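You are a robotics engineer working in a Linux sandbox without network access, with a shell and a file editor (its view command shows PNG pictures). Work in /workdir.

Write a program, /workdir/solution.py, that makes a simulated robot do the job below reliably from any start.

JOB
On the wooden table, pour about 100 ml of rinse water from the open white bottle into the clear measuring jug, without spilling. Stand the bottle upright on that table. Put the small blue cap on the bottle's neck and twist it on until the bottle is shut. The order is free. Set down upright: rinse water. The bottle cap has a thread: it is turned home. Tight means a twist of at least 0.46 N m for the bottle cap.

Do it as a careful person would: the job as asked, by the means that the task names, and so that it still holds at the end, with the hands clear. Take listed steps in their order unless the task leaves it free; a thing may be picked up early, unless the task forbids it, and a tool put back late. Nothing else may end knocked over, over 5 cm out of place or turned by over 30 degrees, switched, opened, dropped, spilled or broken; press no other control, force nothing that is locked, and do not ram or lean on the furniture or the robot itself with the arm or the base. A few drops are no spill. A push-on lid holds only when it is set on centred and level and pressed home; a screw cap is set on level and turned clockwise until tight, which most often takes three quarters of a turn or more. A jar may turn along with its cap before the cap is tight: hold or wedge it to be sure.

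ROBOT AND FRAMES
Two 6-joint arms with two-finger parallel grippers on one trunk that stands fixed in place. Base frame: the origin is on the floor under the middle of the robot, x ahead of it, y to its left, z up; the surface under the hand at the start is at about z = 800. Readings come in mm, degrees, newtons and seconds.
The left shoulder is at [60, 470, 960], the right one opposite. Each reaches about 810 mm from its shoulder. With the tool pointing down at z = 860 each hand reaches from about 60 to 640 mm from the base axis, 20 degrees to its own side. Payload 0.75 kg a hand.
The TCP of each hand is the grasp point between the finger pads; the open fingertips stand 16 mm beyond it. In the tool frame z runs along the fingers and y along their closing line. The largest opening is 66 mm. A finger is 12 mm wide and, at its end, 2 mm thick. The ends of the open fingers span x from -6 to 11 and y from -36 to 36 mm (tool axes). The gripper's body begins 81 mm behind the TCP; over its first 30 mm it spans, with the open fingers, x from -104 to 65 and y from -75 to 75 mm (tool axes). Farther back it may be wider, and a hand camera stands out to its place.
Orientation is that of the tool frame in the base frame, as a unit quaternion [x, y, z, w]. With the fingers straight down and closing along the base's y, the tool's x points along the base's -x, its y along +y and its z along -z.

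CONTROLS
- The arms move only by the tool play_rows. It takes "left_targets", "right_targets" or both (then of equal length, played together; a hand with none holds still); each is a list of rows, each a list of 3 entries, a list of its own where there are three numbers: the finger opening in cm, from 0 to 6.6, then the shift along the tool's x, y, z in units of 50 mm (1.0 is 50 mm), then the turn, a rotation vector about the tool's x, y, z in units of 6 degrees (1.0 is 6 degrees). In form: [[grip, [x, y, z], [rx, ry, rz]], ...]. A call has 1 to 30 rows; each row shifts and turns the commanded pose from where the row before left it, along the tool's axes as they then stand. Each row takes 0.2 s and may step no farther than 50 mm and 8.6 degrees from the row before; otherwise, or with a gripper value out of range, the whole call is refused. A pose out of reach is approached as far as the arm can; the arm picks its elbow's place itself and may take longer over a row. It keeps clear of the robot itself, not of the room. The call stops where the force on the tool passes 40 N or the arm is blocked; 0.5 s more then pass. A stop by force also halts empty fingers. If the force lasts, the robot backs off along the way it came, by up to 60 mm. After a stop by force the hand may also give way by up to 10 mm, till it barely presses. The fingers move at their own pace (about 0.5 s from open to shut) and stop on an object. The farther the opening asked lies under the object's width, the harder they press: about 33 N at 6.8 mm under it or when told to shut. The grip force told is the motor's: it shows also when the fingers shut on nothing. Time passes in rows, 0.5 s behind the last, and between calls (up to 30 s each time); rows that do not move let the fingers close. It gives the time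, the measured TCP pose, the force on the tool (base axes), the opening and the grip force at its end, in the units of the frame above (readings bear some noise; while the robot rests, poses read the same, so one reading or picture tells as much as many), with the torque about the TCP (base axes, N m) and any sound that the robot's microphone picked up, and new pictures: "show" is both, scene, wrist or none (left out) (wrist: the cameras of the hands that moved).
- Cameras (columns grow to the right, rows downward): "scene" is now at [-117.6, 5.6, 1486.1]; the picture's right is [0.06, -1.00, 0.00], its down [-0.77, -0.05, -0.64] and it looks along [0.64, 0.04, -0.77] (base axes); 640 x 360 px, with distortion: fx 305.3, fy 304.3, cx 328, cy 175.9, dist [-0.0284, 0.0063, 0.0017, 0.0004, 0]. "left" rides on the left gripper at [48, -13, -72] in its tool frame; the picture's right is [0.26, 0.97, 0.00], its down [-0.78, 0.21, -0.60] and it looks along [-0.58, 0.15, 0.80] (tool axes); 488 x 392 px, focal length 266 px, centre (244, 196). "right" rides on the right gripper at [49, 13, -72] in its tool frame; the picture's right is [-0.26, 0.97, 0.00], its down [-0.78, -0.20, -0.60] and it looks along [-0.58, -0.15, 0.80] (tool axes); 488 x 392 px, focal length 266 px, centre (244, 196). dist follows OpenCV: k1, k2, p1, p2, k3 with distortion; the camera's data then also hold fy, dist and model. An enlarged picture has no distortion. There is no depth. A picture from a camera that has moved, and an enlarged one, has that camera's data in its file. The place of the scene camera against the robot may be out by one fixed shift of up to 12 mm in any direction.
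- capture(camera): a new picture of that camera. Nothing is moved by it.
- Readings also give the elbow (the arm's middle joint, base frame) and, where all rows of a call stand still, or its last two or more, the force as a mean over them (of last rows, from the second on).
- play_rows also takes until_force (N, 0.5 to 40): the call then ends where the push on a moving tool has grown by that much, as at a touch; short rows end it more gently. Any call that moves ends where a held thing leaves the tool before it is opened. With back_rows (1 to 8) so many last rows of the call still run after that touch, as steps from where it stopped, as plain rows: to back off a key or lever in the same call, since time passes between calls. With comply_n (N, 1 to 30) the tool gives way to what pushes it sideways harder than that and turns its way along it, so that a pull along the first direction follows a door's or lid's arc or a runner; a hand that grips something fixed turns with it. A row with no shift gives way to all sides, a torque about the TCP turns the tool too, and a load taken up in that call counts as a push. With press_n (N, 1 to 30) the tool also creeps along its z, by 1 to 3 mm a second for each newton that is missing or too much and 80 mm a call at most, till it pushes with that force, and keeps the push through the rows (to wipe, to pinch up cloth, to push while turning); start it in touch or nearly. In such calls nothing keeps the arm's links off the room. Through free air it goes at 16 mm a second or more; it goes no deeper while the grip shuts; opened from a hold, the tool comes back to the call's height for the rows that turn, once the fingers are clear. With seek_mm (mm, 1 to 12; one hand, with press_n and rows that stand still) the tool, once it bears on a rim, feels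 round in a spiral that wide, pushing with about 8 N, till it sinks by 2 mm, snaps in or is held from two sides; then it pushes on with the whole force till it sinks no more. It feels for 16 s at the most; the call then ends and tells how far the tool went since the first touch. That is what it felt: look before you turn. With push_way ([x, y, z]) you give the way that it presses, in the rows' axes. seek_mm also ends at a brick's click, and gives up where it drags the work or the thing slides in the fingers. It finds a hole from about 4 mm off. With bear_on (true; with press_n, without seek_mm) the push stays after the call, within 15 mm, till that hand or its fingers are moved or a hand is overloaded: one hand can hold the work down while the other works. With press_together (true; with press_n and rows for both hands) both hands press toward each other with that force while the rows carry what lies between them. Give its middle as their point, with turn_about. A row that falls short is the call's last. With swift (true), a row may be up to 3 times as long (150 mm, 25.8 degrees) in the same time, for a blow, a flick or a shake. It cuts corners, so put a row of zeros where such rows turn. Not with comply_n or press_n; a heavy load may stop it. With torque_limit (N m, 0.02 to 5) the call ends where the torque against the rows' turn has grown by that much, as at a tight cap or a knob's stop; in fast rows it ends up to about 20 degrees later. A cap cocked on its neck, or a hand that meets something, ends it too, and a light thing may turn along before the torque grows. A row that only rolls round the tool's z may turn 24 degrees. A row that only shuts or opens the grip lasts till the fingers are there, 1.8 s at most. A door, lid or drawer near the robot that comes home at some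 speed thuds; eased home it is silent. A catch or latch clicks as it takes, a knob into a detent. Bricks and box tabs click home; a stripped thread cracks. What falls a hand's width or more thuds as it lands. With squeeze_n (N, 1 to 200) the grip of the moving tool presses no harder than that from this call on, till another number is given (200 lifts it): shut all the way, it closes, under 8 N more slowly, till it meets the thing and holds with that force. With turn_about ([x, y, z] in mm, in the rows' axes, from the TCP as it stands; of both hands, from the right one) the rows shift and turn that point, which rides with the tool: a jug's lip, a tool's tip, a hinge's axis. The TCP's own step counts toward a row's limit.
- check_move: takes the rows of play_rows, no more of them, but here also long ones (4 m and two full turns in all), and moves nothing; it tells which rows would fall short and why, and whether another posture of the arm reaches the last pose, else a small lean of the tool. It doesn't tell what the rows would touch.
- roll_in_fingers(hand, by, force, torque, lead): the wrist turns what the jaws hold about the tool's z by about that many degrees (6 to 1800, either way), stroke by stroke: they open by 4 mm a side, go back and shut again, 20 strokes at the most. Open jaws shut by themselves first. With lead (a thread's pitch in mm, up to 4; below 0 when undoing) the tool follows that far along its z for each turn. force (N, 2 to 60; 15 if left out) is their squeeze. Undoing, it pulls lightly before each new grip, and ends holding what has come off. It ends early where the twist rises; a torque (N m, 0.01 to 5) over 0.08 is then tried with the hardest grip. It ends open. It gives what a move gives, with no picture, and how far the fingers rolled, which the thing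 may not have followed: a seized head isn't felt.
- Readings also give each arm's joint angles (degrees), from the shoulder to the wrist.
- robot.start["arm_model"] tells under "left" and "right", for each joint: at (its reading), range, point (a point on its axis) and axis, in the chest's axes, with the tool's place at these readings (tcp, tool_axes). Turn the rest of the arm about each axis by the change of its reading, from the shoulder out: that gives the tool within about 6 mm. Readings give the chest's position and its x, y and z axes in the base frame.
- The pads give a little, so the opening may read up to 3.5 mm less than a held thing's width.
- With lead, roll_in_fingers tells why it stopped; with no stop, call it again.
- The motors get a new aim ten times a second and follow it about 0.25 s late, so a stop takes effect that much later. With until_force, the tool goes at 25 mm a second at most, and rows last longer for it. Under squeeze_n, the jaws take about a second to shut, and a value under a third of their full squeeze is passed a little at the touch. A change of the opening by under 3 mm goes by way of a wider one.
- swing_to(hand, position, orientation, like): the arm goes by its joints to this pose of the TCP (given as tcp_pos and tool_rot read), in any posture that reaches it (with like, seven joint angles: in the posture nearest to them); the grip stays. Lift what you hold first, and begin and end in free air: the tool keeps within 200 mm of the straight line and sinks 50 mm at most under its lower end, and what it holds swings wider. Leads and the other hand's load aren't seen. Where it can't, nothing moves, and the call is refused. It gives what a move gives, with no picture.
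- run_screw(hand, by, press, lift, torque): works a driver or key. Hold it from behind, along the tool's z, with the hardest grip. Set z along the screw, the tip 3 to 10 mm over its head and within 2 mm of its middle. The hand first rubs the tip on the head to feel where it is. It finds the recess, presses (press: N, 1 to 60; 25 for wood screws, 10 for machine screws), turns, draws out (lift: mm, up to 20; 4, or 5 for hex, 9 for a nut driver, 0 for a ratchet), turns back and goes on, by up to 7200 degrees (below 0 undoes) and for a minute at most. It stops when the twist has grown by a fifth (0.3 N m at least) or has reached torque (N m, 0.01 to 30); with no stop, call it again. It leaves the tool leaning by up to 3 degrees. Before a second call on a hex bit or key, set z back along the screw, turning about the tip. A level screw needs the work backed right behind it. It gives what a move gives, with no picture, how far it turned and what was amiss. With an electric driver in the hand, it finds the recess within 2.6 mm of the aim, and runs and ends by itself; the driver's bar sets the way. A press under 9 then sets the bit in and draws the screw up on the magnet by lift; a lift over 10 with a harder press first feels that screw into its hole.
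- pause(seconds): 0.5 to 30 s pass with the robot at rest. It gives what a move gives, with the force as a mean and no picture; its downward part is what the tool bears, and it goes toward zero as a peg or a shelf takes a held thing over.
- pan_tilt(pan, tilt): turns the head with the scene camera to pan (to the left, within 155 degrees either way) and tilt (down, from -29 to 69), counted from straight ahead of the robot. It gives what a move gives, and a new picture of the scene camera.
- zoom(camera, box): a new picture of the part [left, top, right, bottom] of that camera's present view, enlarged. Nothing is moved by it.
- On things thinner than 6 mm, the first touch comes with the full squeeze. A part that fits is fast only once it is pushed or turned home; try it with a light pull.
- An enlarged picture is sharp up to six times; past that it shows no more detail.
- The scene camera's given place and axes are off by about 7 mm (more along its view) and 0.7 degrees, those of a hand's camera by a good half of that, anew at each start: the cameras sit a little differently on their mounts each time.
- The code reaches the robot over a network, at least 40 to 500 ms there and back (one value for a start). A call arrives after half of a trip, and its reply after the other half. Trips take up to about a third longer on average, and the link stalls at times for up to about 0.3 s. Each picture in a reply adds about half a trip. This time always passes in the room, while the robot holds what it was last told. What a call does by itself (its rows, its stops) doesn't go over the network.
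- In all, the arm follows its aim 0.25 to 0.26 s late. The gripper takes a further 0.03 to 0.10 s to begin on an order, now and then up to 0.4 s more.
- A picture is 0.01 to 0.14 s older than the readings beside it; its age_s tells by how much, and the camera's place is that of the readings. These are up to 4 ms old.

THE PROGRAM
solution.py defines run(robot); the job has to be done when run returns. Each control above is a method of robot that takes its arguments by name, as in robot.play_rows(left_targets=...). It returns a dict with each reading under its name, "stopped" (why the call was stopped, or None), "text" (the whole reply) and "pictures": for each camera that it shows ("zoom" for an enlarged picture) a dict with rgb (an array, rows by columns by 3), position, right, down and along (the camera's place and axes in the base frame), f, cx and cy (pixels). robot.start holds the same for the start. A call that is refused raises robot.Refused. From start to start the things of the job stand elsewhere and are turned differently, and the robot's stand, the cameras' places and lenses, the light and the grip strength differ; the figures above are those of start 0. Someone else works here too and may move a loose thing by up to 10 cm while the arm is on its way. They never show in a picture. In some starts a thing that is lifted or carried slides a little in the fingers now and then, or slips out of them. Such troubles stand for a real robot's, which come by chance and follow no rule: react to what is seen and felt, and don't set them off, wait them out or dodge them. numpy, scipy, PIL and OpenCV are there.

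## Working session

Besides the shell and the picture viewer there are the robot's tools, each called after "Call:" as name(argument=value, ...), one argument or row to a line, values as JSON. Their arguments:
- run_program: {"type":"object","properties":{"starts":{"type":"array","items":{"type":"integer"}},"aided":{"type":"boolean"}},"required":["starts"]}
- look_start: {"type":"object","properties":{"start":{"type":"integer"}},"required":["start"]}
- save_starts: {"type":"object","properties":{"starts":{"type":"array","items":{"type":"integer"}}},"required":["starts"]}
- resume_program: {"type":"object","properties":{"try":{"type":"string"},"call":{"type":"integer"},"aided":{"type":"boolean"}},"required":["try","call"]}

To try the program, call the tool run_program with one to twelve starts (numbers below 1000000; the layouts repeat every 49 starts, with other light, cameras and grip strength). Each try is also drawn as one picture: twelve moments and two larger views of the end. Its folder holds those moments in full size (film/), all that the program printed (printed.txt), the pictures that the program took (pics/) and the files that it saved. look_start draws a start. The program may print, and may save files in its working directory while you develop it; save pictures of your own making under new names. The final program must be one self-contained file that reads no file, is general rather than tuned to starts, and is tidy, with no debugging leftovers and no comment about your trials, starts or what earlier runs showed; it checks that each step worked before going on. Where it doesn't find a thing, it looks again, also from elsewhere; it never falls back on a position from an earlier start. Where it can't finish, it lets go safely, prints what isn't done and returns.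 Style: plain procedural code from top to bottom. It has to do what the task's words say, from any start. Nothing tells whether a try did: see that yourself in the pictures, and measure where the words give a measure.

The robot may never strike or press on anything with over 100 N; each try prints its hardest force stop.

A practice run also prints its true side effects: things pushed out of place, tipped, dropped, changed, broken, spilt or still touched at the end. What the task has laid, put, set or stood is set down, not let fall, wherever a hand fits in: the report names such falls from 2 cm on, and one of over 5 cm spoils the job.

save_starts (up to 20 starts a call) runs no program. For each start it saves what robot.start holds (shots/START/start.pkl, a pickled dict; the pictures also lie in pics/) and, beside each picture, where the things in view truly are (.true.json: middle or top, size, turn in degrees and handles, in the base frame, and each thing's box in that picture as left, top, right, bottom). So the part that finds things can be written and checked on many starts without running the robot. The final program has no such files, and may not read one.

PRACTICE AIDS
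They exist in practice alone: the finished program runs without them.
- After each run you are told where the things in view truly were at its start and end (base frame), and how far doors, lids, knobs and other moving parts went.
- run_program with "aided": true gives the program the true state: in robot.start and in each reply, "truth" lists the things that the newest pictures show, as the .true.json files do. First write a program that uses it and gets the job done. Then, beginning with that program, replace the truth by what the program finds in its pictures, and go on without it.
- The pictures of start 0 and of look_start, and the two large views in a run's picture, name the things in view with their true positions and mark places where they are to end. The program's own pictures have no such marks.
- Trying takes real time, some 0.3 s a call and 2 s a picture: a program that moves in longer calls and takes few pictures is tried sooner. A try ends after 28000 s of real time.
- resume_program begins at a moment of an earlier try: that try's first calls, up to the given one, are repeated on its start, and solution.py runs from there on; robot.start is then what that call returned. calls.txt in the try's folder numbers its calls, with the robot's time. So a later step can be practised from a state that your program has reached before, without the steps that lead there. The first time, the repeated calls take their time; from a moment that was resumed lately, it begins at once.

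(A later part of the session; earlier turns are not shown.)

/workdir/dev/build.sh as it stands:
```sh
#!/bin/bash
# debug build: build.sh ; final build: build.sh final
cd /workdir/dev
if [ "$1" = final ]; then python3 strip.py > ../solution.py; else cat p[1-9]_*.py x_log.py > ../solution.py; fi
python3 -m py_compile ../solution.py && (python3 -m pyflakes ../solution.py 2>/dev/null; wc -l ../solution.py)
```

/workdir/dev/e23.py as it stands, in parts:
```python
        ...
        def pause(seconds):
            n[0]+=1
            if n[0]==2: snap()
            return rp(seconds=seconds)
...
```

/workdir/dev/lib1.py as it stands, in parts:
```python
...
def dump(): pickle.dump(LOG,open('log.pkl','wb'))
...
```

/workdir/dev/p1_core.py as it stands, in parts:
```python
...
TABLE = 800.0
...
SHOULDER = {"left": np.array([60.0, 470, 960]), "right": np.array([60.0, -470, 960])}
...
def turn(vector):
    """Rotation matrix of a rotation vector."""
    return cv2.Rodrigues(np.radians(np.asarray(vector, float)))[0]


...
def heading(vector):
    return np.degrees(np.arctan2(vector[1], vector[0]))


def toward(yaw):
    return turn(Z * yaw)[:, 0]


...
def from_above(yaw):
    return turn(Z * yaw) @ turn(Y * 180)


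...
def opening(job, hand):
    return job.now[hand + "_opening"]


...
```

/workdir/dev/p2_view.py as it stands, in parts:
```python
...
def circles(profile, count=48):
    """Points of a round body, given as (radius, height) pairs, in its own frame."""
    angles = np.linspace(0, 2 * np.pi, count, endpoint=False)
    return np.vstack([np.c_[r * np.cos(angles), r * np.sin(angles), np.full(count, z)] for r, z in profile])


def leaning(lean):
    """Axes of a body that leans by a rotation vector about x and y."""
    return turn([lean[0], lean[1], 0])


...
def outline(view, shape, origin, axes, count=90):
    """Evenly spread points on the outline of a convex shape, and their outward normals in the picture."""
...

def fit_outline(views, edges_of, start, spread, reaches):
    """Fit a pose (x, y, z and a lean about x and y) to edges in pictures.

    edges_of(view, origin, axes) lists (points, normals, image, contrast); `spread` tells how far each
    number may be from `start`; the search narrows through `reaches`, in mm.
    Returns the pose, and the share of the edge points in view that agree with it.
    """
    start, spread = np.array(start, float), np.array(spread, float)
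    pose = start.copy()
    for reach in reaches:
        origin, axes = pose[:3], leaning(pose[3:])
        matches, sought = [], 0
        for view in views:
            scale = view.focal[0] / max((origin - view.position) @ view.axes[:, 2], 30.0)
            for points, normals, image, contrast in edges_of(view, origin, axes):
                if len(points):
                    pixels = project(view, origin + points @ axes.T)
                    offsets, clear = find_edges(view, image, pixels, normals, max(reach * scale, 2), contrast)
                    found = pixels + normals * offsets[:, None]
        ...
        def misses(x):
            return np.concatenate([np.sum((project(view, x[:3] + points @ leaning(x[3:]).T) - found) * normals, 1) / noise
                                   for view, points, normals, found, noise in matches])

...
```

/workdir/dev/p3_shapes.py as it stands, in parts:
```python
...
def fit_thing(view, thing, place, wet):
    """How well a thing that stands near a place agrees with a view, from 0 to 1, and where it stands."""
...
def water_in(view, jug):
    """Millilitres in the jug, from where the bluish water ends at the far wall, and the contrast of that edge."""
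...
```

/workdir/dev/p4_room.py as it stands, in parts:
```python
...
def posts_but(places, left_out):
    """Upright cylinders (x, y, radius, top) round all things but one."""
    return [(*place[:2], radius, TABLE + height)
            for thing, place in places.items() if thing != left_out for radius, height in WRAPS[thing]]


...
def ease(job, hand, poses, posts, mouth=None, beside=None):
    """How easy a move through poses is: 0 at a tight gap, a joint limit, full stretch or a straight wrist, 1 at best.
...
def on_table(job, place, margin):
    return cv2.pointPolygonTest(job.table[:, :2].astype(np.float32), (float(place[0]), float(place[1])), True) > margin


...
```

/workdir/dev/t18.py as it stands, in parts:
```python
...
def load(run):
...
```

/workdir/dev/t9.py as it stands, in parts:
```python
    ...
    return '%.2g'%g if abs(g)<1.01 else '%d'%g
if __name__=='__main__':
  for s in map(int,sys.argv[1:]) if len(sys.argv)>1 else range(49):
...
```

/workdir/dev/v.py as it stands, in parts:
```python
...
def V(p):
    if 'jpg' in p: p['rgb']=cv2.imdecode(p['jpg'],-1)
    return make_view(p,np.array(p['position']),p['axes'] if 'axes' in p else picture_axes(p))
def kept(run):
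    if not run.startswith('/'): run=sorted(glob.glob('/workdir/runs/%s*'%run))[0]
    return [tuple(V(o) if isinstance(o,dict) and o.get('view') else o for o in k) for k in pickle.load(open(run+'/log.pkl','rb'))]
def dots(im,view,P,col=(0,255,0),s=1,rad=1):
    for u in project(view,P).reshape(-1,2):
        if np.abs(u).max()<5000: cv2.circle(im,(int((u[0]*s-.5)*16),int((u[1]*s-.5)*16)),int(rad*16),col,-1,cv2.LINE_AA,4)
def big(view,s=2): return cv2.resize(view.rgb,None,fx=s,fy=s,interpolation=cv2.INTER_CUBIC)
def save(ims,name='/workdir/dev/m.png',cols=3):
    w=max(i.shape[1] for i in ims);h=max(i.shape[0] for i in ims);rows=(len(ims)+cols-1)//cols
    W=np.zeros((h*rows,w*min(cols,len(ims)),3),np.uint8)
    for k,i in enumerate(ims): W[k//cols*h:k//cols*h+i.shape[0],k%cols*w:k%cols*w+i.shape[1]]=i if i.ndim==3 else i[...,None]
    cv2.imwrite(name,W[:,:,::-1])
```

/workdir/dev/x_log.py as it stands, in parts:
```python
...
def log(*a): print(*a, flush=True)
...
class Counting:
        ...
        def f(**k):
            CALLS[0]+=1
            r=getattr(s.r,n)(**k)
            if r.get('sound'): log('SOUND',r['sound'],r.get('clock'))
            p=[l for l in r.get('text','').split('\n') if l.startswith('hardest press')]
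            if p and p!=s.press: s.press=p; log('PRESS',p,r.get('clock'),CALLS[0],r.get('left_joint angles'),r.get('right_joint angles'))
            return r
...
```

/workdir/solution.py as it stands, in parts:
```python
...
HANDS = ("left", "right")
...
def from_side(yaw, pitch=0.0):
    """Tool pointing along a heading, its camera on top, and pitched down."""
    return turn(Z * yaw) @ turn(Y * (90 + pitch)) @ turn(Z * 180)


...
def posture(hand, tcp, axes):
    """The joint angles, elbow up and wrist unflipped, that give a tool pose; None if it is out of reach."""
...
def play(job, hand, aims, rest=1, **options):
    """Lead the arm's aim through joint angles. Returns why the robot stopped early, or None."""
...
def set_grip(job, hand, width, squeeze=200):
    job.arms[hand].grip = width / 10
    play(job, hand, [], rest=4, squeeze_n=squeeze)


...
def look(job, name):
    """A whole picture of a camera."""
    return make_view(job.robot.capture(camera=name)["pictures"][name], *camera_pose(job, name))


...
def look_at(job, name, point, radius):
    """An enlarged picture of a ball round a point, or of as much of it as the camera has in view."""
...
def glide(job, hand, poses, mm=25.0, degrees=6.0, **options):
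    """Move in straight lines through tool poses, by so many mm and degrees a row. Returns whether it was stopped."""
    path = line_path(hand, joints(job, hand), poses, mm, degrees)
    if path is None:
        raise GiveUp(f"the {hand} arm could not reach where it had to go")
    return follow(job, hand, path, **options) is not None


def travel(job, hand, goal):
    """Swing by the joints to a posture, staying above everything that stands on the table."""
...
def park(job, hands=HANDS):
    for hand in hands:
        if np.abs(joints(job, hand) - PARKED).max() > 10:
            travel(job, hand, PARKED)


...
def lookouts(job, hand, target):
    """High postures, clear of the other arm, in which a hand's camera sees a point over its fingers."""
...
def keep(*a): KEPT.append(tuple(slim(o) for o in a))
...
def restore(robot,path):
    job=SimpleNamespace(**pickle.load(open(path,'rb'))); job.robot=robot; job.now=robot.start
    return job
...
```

View /workdir/dev/m.png

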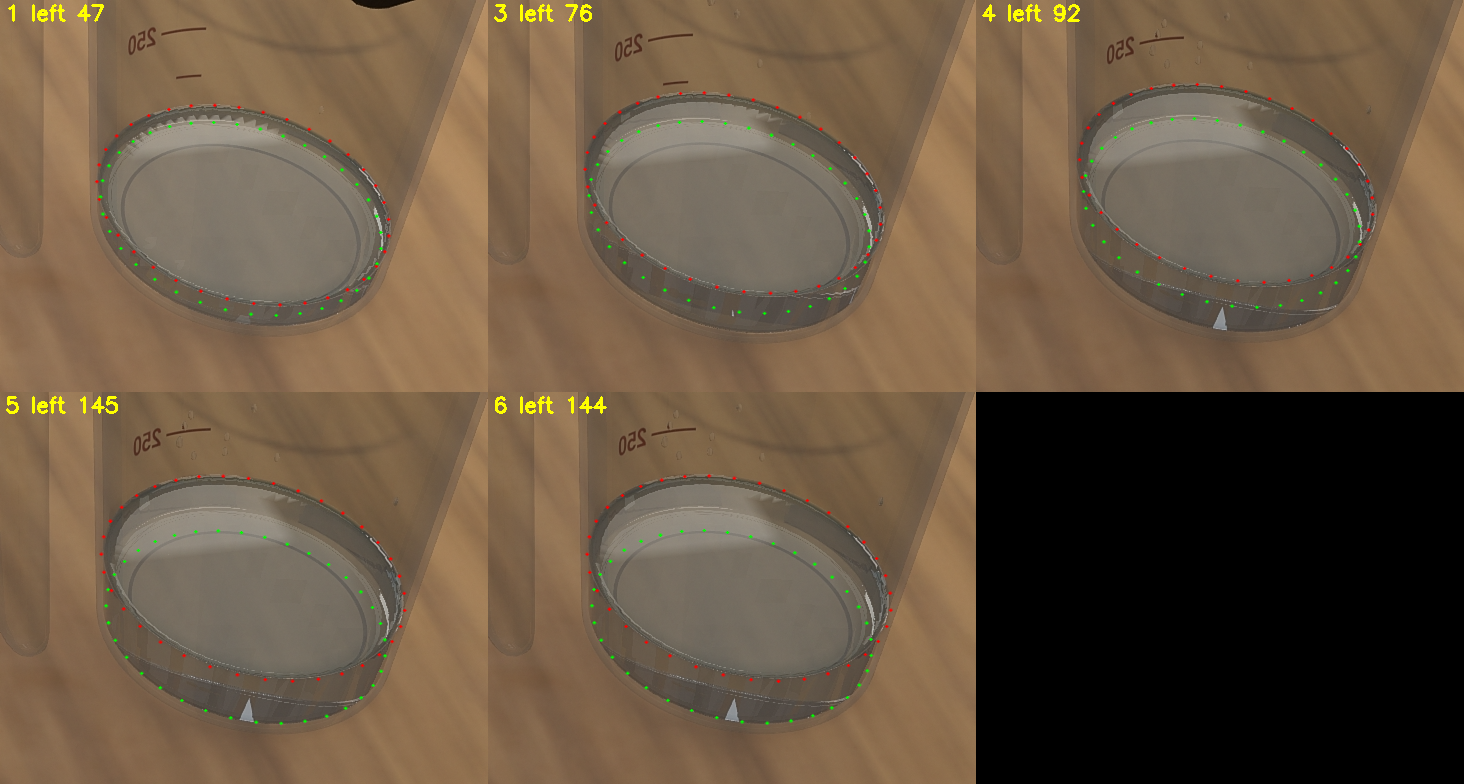

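```bash
cd /workdir/dev && cat > t41.py <<'E'
from v import *
import glob
L=[]
for d in sorted(glob.glob('/workdir/runs/0[34]*_start*')):
    if not os.path.exists(d+'/log.pkl'): continue
    try: K=pickle.load(open(d+'/log.pkl','rb'))
    except Exception as e: print(d,e); continue
    n=0
    for i,k in enumerate(K):
        if k[0]=='level' or (k[0]=='confirm' and k[1]=='jug'):
            L.append((os.path.basename(d),i,k)); n+=k[0]=='level'
    print(d,n,[ (k[1],round(k[-1])) for k in K if k[0]=='level'])
pickle.dump(L,open('/tmp/levels.pkl','wb'))
E
python3 t41.py; cat e23.py
```

```text
/workdir/runs/030_start1 8 [('left', 10), ('left', 10), ('left', 60), ('left', 60), ('left', 88), ('left', 88), ('left', 101), ('left', 101)]
/workdir/runs/030_start18 0 []
/workdir/runs/030_start2 12 [('left', 10), ('left', -21), ('left', 7), ('left', 9), ('left', -21), ('left', -21), ('left', 39), ('left', 39), ('left', 76), ('left', 76), ('left', 97), ('left', 96)]
/workdir/runs/030_start24 10 [('left', 9), ('left', 11), ('left', 88), ('left', 89), ('left', 89), ('left', 89), ('left', 89), ('left', 88), ('left', 101), ('left', 101)]
/workdir/runs/030_start3 10 [('left', 16), ('left', 15), ('left', 87), ('left', 87), ('left', 87), ('left', 87), ('left', 90), ('left', 91), ('left', 95), ('left', 95)]
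/workdir/runs/030_start34 8 [('right', 31), ('right', 33), ('right', 78), ('right', 78), ('right', 90), ('right', 90), ('right', 103), ('right', 104)]
/workdir/runs/031_start18 0 []
/workdir/runs/032_start3 0 []
/workdir/runs/033_start3 2 [('left', 43), ('left', 43)]
/workdir/runs/034_start3 6 [('left', 16), ('left', 15), ('left', 16), ('left', 15), ('left', 17), ('left', 18)]
/workdir/runs/035_start3 0 []
/workdir/runs/036_start3 4 [('scene', 12), ('scene', 5), ('scene', 13), ('scene', 12)]
/workdir/runs/037_start0 20 [('left', 57), ('left', 54), ('left', 74), ('left', 73), ('left', 87), ('left', 87), ('left', 86), ('left', 86), ('left', 86), ('left', 86), ('left', 87), ('left', 87), ('left', 87), ('left', 86), ('left', 87), ('left', 87), ('left', 87), ('left', 87), ('left', 87), ('left', 87)]
/workdir/runs/037_start1 12 [('left', 11), ('left', 11), ('left', 53), ('left', 53), ('left', 72), ('left', 72), ('left', 82), ('left', 82), ('left', 86), ('left', 86), ('left', 115), ('left', 115)]
/workdir/runs/037_start18 20 [('left', 9), ('left', 9), ('left', 8), ('left', 7), ('left', 45), ('left', 46), ('left', 40), ('left', 41), ('left', 45), ('left', 44), ('left', 44), ('left', 46), ('left', 46), ('left', 46), ('left', 47), ('left', 46), ('left', 46), ('left', 46), ('left', 46), ('left', 46)]
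/workdir/runs/037_start2 6 [('left', 31), ('left', 31), ('left', 65), ('left', 65), ('left', 93), ('left', 93)]
/workdir/runs/037_start24 6 [('left', 10), ('left', 10), ('left', 10), ('left', 10), ('left', 108), ('left', 109)]
/workdir/runs/037_start34 20 [('right', 50), ('right', 51), ('right', 75), ('right', 76), ('right', 79), ('right', 80), ('right', 89), ('right', 90), ('right', 91), ('right', 91), ('right', 91), ('right', 91), ('right', 90), ('right', 90), ('right', 90), ('right', 89), ('right', 90), ('right', 91), ('right', 92), ('right', 93)]
/workdir/runs/039_start0 0 []
/workdir/runs/039_start1 0 []
/workdir/runs/039_start18 0 []
/workdir/runs/039_start2 0 []
/workdir/runs/039_start34 0 []
/workdir/runs/039_start7 0 []
/workdir/runs/040_start0 4 [('left', 71), ('left', 71), ('left', 104), ('left', 104)]
/workdir/runs/040_start1 6 [('left', 66), ('left', 65), ('left', 76), ('left', 75), ('left', 95), ('left', 95)]
/workdir/runs/040_start18 7 [('left', 46), ('left', 47), ('left', 76), ('left', 76), ('left', 92), ('left', 145), ('left', 144)]
/workdir/runs/040_start2 6 [('left', 42), ('left', 42), ('left', 87), ('left', 87), ('left', 112), ('left', 112)]
/workdir/runs/040_start34 4 [('right', 65), ('right', 64), ('right', 106), ('right', 107)]
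/workdir/runs/040_start7 6 [('left', 53), ('left', 53), ('left', 88), ('left', 89), ('left', 96), ('left', 97)]


def experiment(robot):
    global SPINS, slide_in_fingers, pour_shot
    job=restore(robot,'/workdir/runs/030_start3/calibrated.pkl'); SPINS=(SPIN,)
    for arm in job.arms.values(): arm.mouth=None; arm.table=TABLE
    find(job,'bottle','jug','cap'); h='right'; arm=job.arms[h]
    plan=best_carry(job,h,side_grips(job,h,job.places['bottle']),pours(job,h)); print(plan)
    real=slide_in_fingers; slide_in_fingers=lambda job,hand: real(job,hand)-SLID
    reach_round_bottle(job,h,plan.grip.yaw,NECK_GRIP+SLID); set_grip(job,h,0); arm.mouth=HELD_MOUTH-X*SLID
    carry_on(job,plan)
    shot=pour_shot
    def snap():
        p,R=tool_pose(job,h); m=p+R@arm.mouth
        keep('x',look_at(job,'left',job.places['jug']+Z*90,170)); keep('x',look_at(job,h,m,45)); keep('x',look_at(job,'scene',job.places['jug']+Z*90,170))
    def pour_shot(job,hand,a,b):
        rp=job.robot.pause; n=[0]
        def pause(seconds):
            n[0]+=1
            if n[0]==2: snap()
            return rp(seconds=seconds)
        job.robot.pause=pause; shot(job,hand,a,b); del job.robot.pause
    pour_shots(job,h,plan.end,0); snap()
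    park(job,['left']); stand_for_capping(job,h,plan.end); park(job)
    measure_shot(job,'scene'); keep('x',look_at(job,'scene',job.places['jug']+Z*40,120)); keep('x',look_at(job,'scene',job.places['jug']+Y*120,120))
    checkpoint(job,'poured')
    if KNOCK:
        jug=job.places['jug']; ax=from_side(20,0)
        travel(job,h,posture(h,jug+Z*325+Y*110,ax)); set_grip(job,h,0)
        glide(job,h,[(jug+Z*135+Y*110-X*5,ax)]); glide(job,h,[(jug+Z*135-Y*200,ax)],mm=45,free=False)
        for _ in range(3): job.now=robot.pause(seconds=2)
```

```bash
cd /workdir/dev && cat > t42.py <<'E'
from v import *
L=pickle.load(open('/tmp/levels.pkl','rb'))
# last level picture of each run: rgb | blueness
last={}
for run,i,k in L:
    if k[0]=='level': last[run]=k
ims=[]
for run in sys.argv[1:]:
    k=last[run]; view=V(k[2]); im=view.rgb.copy()
    b=view.blue; lo,hi=np.percentile(b,[2,99]); bb=np.clip((b-lo)/(hi-lo)*255,0,255).astype(np.uint8)
    cv2.putText(im,'%s %.0f'%(run,k[-1]),(5,20),0,.7,(255,255,0),2); ims+= [im,bb]
save(ims,cols=4)
E
python3 t42.py 040_start0 040_start1 040_start18 040_start2 040_start34 040_start7
```

```text
(no output)
```

View /workdir/dev/m.png

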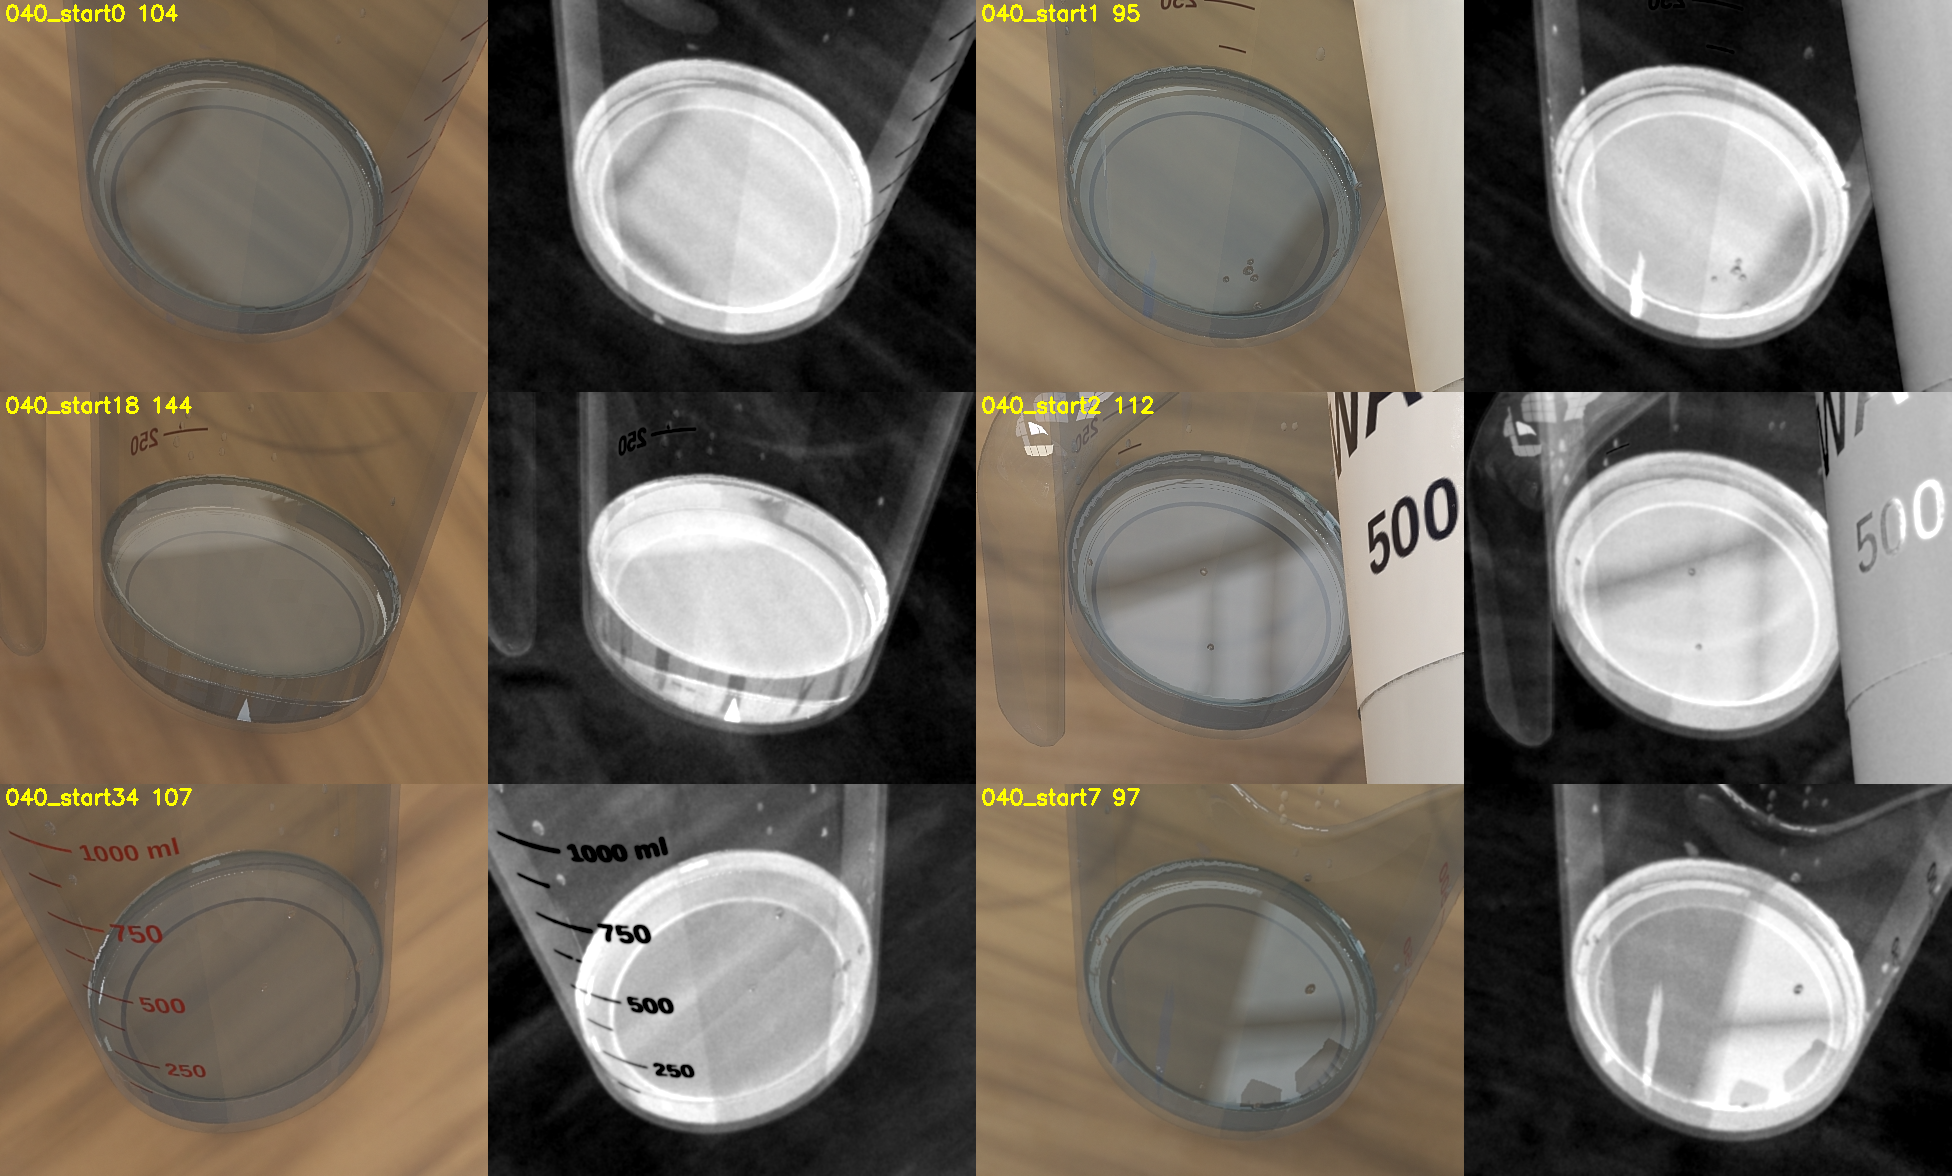

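```bash
cd /workdir/dev && cat ex.sh && cat > e24.py <<'E'


def experiment(robot):
    run={375:'040_start18',305:'040_start1',306:'040_start2',344:'040_start7'}
    c=robot.start['clock']; run='040_start18' if c>360 else '040_start7' if c>330 else WHICH
    job=restore(robot,'/workdir/runs/%s/poured.pkl'%run); park(job)
    jug=job.places['jug']
    keep('x','scene',look_at(job,'scene',jug+Z*10,65),jug)
    for h in HANDS:
        L=lookouts(job,h,jug)
        for q in L[::max(1,len(L)//4)][:5]:
            travel(job,h,q); play(job,h,[],rest=2); keep('x',h,look_at(job,h,jug+Z*10,65),jug)
        park(job,[h])
    h='right'; ax=from_side(25,0)
    travel(job,h,posture(h,jug+Z*325+Y*115,ax)); set_grip(job,h,0)
    glide(job,h,[(jug+Z*133+Y*115+X*15,ax)]); glide(job,h,[(jug+Z*133-Y*170+X*15,ax)],mm=45,free=False)
    for _ in range(4): job.now=robot.pause(seconds=2)
    keep('y',look(job,'scene'))
E
./ex.sh e24.py "WHICH='040_start1'"; tail -5 ../solution.py
```

```text
#!/bin/bash
cd /workdir/dev; f=$1; shift; cat p[1-9]_*.py x_log.py $f > ../solution.py; echo "$@" >> ../solution.py; python3 -m py_compile ../solution.py
    travel(job,h,posture(h,jug+Z*325+Y*115,ax)); set_grip(job,h,0)
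    glide(job,h,[(jug+Z*133+Y*115+X*15,ax)]); glide(job,h,[(jug+Z*133-Y*170+X*15,ax)],mm=45,free=False)
    for _ in range(4): job.now=robot.pause(seconds=2)
    keep('y',look(job,'scene'))
WHICH='040_start1'
```

Call:
resume_program(
  try="040_start18",
  call=168,
)

```text
start 18: the program ran to its end; ended at 517 s after 46 calls; force stops 0; side effects: jug is still touched; picture: runs/041_start18/film.png
truly, at the start (base frame, mm): rinse water bottle middle [562.0, 71.0, 894.0], turned -119.0 degrees; measuring jug middle [568.0, -130.0, 872.0], turned 107.0 degrees; ring stand top [1000.0, 50.0, 800.0], turned -90.0 degrees
truly, at the end (base frame, mm): rinse water bottle middle [432.0, 133.0, 894.0], turned -94.0 degrees; measuring jug middle [572.0, -128.0, 873.0], turned 106.0 degrees; ring stand top [1000.0, 50.0, 800.0], turned -90.0 degrees; bottle cap middle [539.0, 201.0, 808.0], turned -80.0 degrees
  travel right [  0. -12.  80.   0. 100.   0.] [10]
  travel left [ 20.  39.  47.  51.  77. 106.] [10]
  travel left [  72.   16.   84.  -49.   46. -114.] [-27, 9]
  travel left [ 31.  12.  90.  48.  43. 115.] [-10, 9]
  travel left [ 89.   0. 112. -76.  54. -79.] [-42, 9]
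  travel left [  80.    5.   74.  -41.   68. -126.] [10]
  travel left [  0. -12.  80.   0. 100.   0.] [10]
  travel right [-10.   6.  99.  56.  75.  82.] [10]
  travel right [ 75.  11.  92. -56.  77. -83.] [-47, 9]
  travel right [  1. -19. 126.  57.  49.  98.] [-31, 9]
  travel right [ 68. -14. 121. -58.  52. -95.] [-37, 2, -48, 9]
  travel right [ 86.  11.  67. -53. 101. -97.] [10]
  travel right [  0. -12.  80.   0. 100.   0.] [10]
  travel right [  47.   29.   75. -120.   25.  -57.] [10]
Traceback (most recent call last):
  File "solution.py", line 1775, in run
    try: (globals().get('experiment') or main)(Counting(robot))
         ~~~~~~~~~~~~~~~~~~~~~~~~~~~~~~~~~~~~~^^^^^^^^^^^^^^^^^
  File "solution.py", line 1794, in experiment
    glide(job,h,[(jug+Z*133+Y*115+X*15,ax)]); glide(job,h,[(jug+Z*133-Y*170+X*15,ax)],mm=45,free=False)
                                              ~~~~~^^^^^^^^^^^^^^^^^^^^^^^^^^^^^^^^^^^^^^^^^^^^^^^^^^^^
  File "solution.py", line 691, in glide
    raise GiveUp(f"the {hand} arm could not reach where it had to go")
<run_path>.GiveUp: the right arm could not reach where it had to go

cpu 3 wall 665 calls 46
```

```bash
cd /workdir/dev && cat > e24.py <<'E'


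def experiment(robot):
    c=robot.start['clock']; run='040_start18' if c>360 else '040_start7' if c>330 else WHICH
    job=restore(robot,'/workdir/runs/%s/poured.pkl'%run); park(job)
    jug=job.places['jug']
    keep('x','scene',look_at(job,'scene',jug+Z*10,65),jug)
    for h in HANDS if VIEWS else []:
        L=lookouts(job,h,jug)
        for q in L[::max(1,len(L)//3)][:3]:
            travel(job,h,q); play(job,h,[],rest=2); keep('x',h,look_at(job,h,jug+Z*10,65),jug)
        park(job,[h])
    h='right'; best=[]
    for yaw in range(-20,100,10):
        for s in (1,-1):
            for pitch in (0,20,40):
                w=toward(yaw+90*s); ax=from_side(yaw,pitch); o=jug+toward(yaw)*5
                P=[(o+Z*325-w*140,ax),(o+Z*133-w*140,ax),(o+Z*133+w*150,ax)]
                best.append((min(ease(job,h,P,posts_but(job.places,'jug')),ease(job,h,P[:2],posts_but(job.places,'')))+.3*on_table(job,jug+w*200,0)-.3,yaw,s,pitch,P))
    b=max(best,key=lambda b:b[0]); print(b[:4]); P=b[4]
    travel(job,h,posture(h,*P[0])); set_grip(job,h,0)
    glide(job,h,[P[1]]); glide(job,h,[P[2]],mm=45,free=False)
    for _ in range(4): job.now=robot.pause(seconds=2)
    keep('y',look(job,'scene'))
E
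./ex.sh e24.py "WHICH='040_start1'; VIEWS=False"
```

```text
(no output)
```

Call:
resume_program(
  try="040_start18",
  call=168,
)

```text
start 18: the program ran to its end; ended at 409 s after 13 calls; force stops 0; side effects: jug was pushed out of place; jug is still touched; picture: runs/042_start18/film.png
truly, at the start (base frame, mm): rinse water bottle middle [562.0, 71.0, 894.0], turned -119.0 degrees; measuring jug middle [568.0, -130.0, 872.0], turned 107.0 degrees; ring stand top [1000.0, 50.0, 800.0], turned -90.0 degrees
truly, at the end (base frame, mm): rinse water bottle middle [432.0, 133.0, 894.0], turned -94.0 degrees; measuring jug middle [525.0, 90.0, 873.0], turned 113.0 degrees; ring stand top [1000.0, 50.0, 800.0], turned -90.0 degrees; bottle cap middle [539.0, 201.0, 808.0], turned -80.0 degrees
  travel right [  0. -12.  80.   0. 100.   0.] [10]
(-0.01746332048455973, 10, 1, 40)
  travel right [  22.   13.   74.  -14.   44. -162.] [10]
cpu 2 wall 29 calls 13
```

```bash
cd /workdir/dev && python3 - <<'E'
s=open('e24.py').read()
i=s.index("    h='right'; best=[]")
s=s[:i]+'''    h='right'; best=[]; jy={'040_start18':107,'040_start1':45,'040_start2':52,'040_start7':-81}[run]
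    for d in (60,90,120,-60,-90,-120):
      for flip in (90,-90):
        for lean in (0,20):
          w=toward(jy+d); ax=from_above(jy+d+flip); ax=turn(ax[:,1]*lean*np.sign(np.cross(ax[:,1],-Z)@(jug-SHOULDER[h])))@ax; at=jug+w*58+Z*130
          for sg in (1,-1):
            P=[(at+Z*130,ax),(at,ax),(at+Z*90,ax),(at+Z*90,turn(np.cross(Z,w)*sg*75)@ax)]
            best.append((ease(job,h,P,posts_but(job.places,'jug'))-lean/200,d,flip,lean,sg,P))
    b=max(best,key=lambda b:b[0]); print(b[:5]); P=b[5]
    travel(job,h,posture(h,*P[0])); set_grip(job,h,40)
    glide(job,h,[P[1]]); set_grip(job,h,0); print(opening(job,h)); glide(job,h,P[2:]); set_grip(job,h,66)
    for _ in range(5): job.now=robot.pause(seconds=2)
    keep('y',look(job,'scene'))
'''
open('e24.py','w').write(s)
E
./ex.sh e24.py "WHICH='040_start1'; VIEWS=False"
```

```text
(no output)
```

Call:
resume_program(
  try="040_start18",
  call=168,
)

```text
start 18: the program ran to its end; ended at 412 s after 15 calls; force stops 0; side effects: jug tipped; spilled 136 ml or g; jug was pushed out of place; something was spilt; picture: runs/043_start18/film.png
truly, at the start (base frame, mm): rinse water bottle middle [562.0, 71.0, 894.0], turned -119.0 degrees; measuring jug middle [568.0, -130.0, 872.0], turned 107.0 degrees; ring stand top [1000.0, 50.0, 800.0], turned -90.0 degrees
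truly, at the end (base frame, mm): rinse water bottle middle [432.0, 133.0, 894.0], turned -94.0 degrees; measuring jug middle [425.0, -89.0, 848.0], turned 92.0 degrees; ring stand top [1000.0, 50.0, 800.0], turned -90.0 degrees; bottle cap middle [539.0, 201.0, 808.0], turned -80.0 degrees
  travel right [  0. -12.  80.   0. 100.   0.] [10]
(0.03250120669947221, 60, -90, 20, 1)
  travel right [ 31.  39.  33.  14.  93. -43.] [10]
2.9
STOPPED right stopped in row 19 (right hand): the held thing left the tool; the commanded pose is now th 395.8 [-7.7, -6.0, -2.8] [ 45.8  16.5  95.2 -63.6  34.1   5.8]
cpu 1 wall 204 calls 15
```

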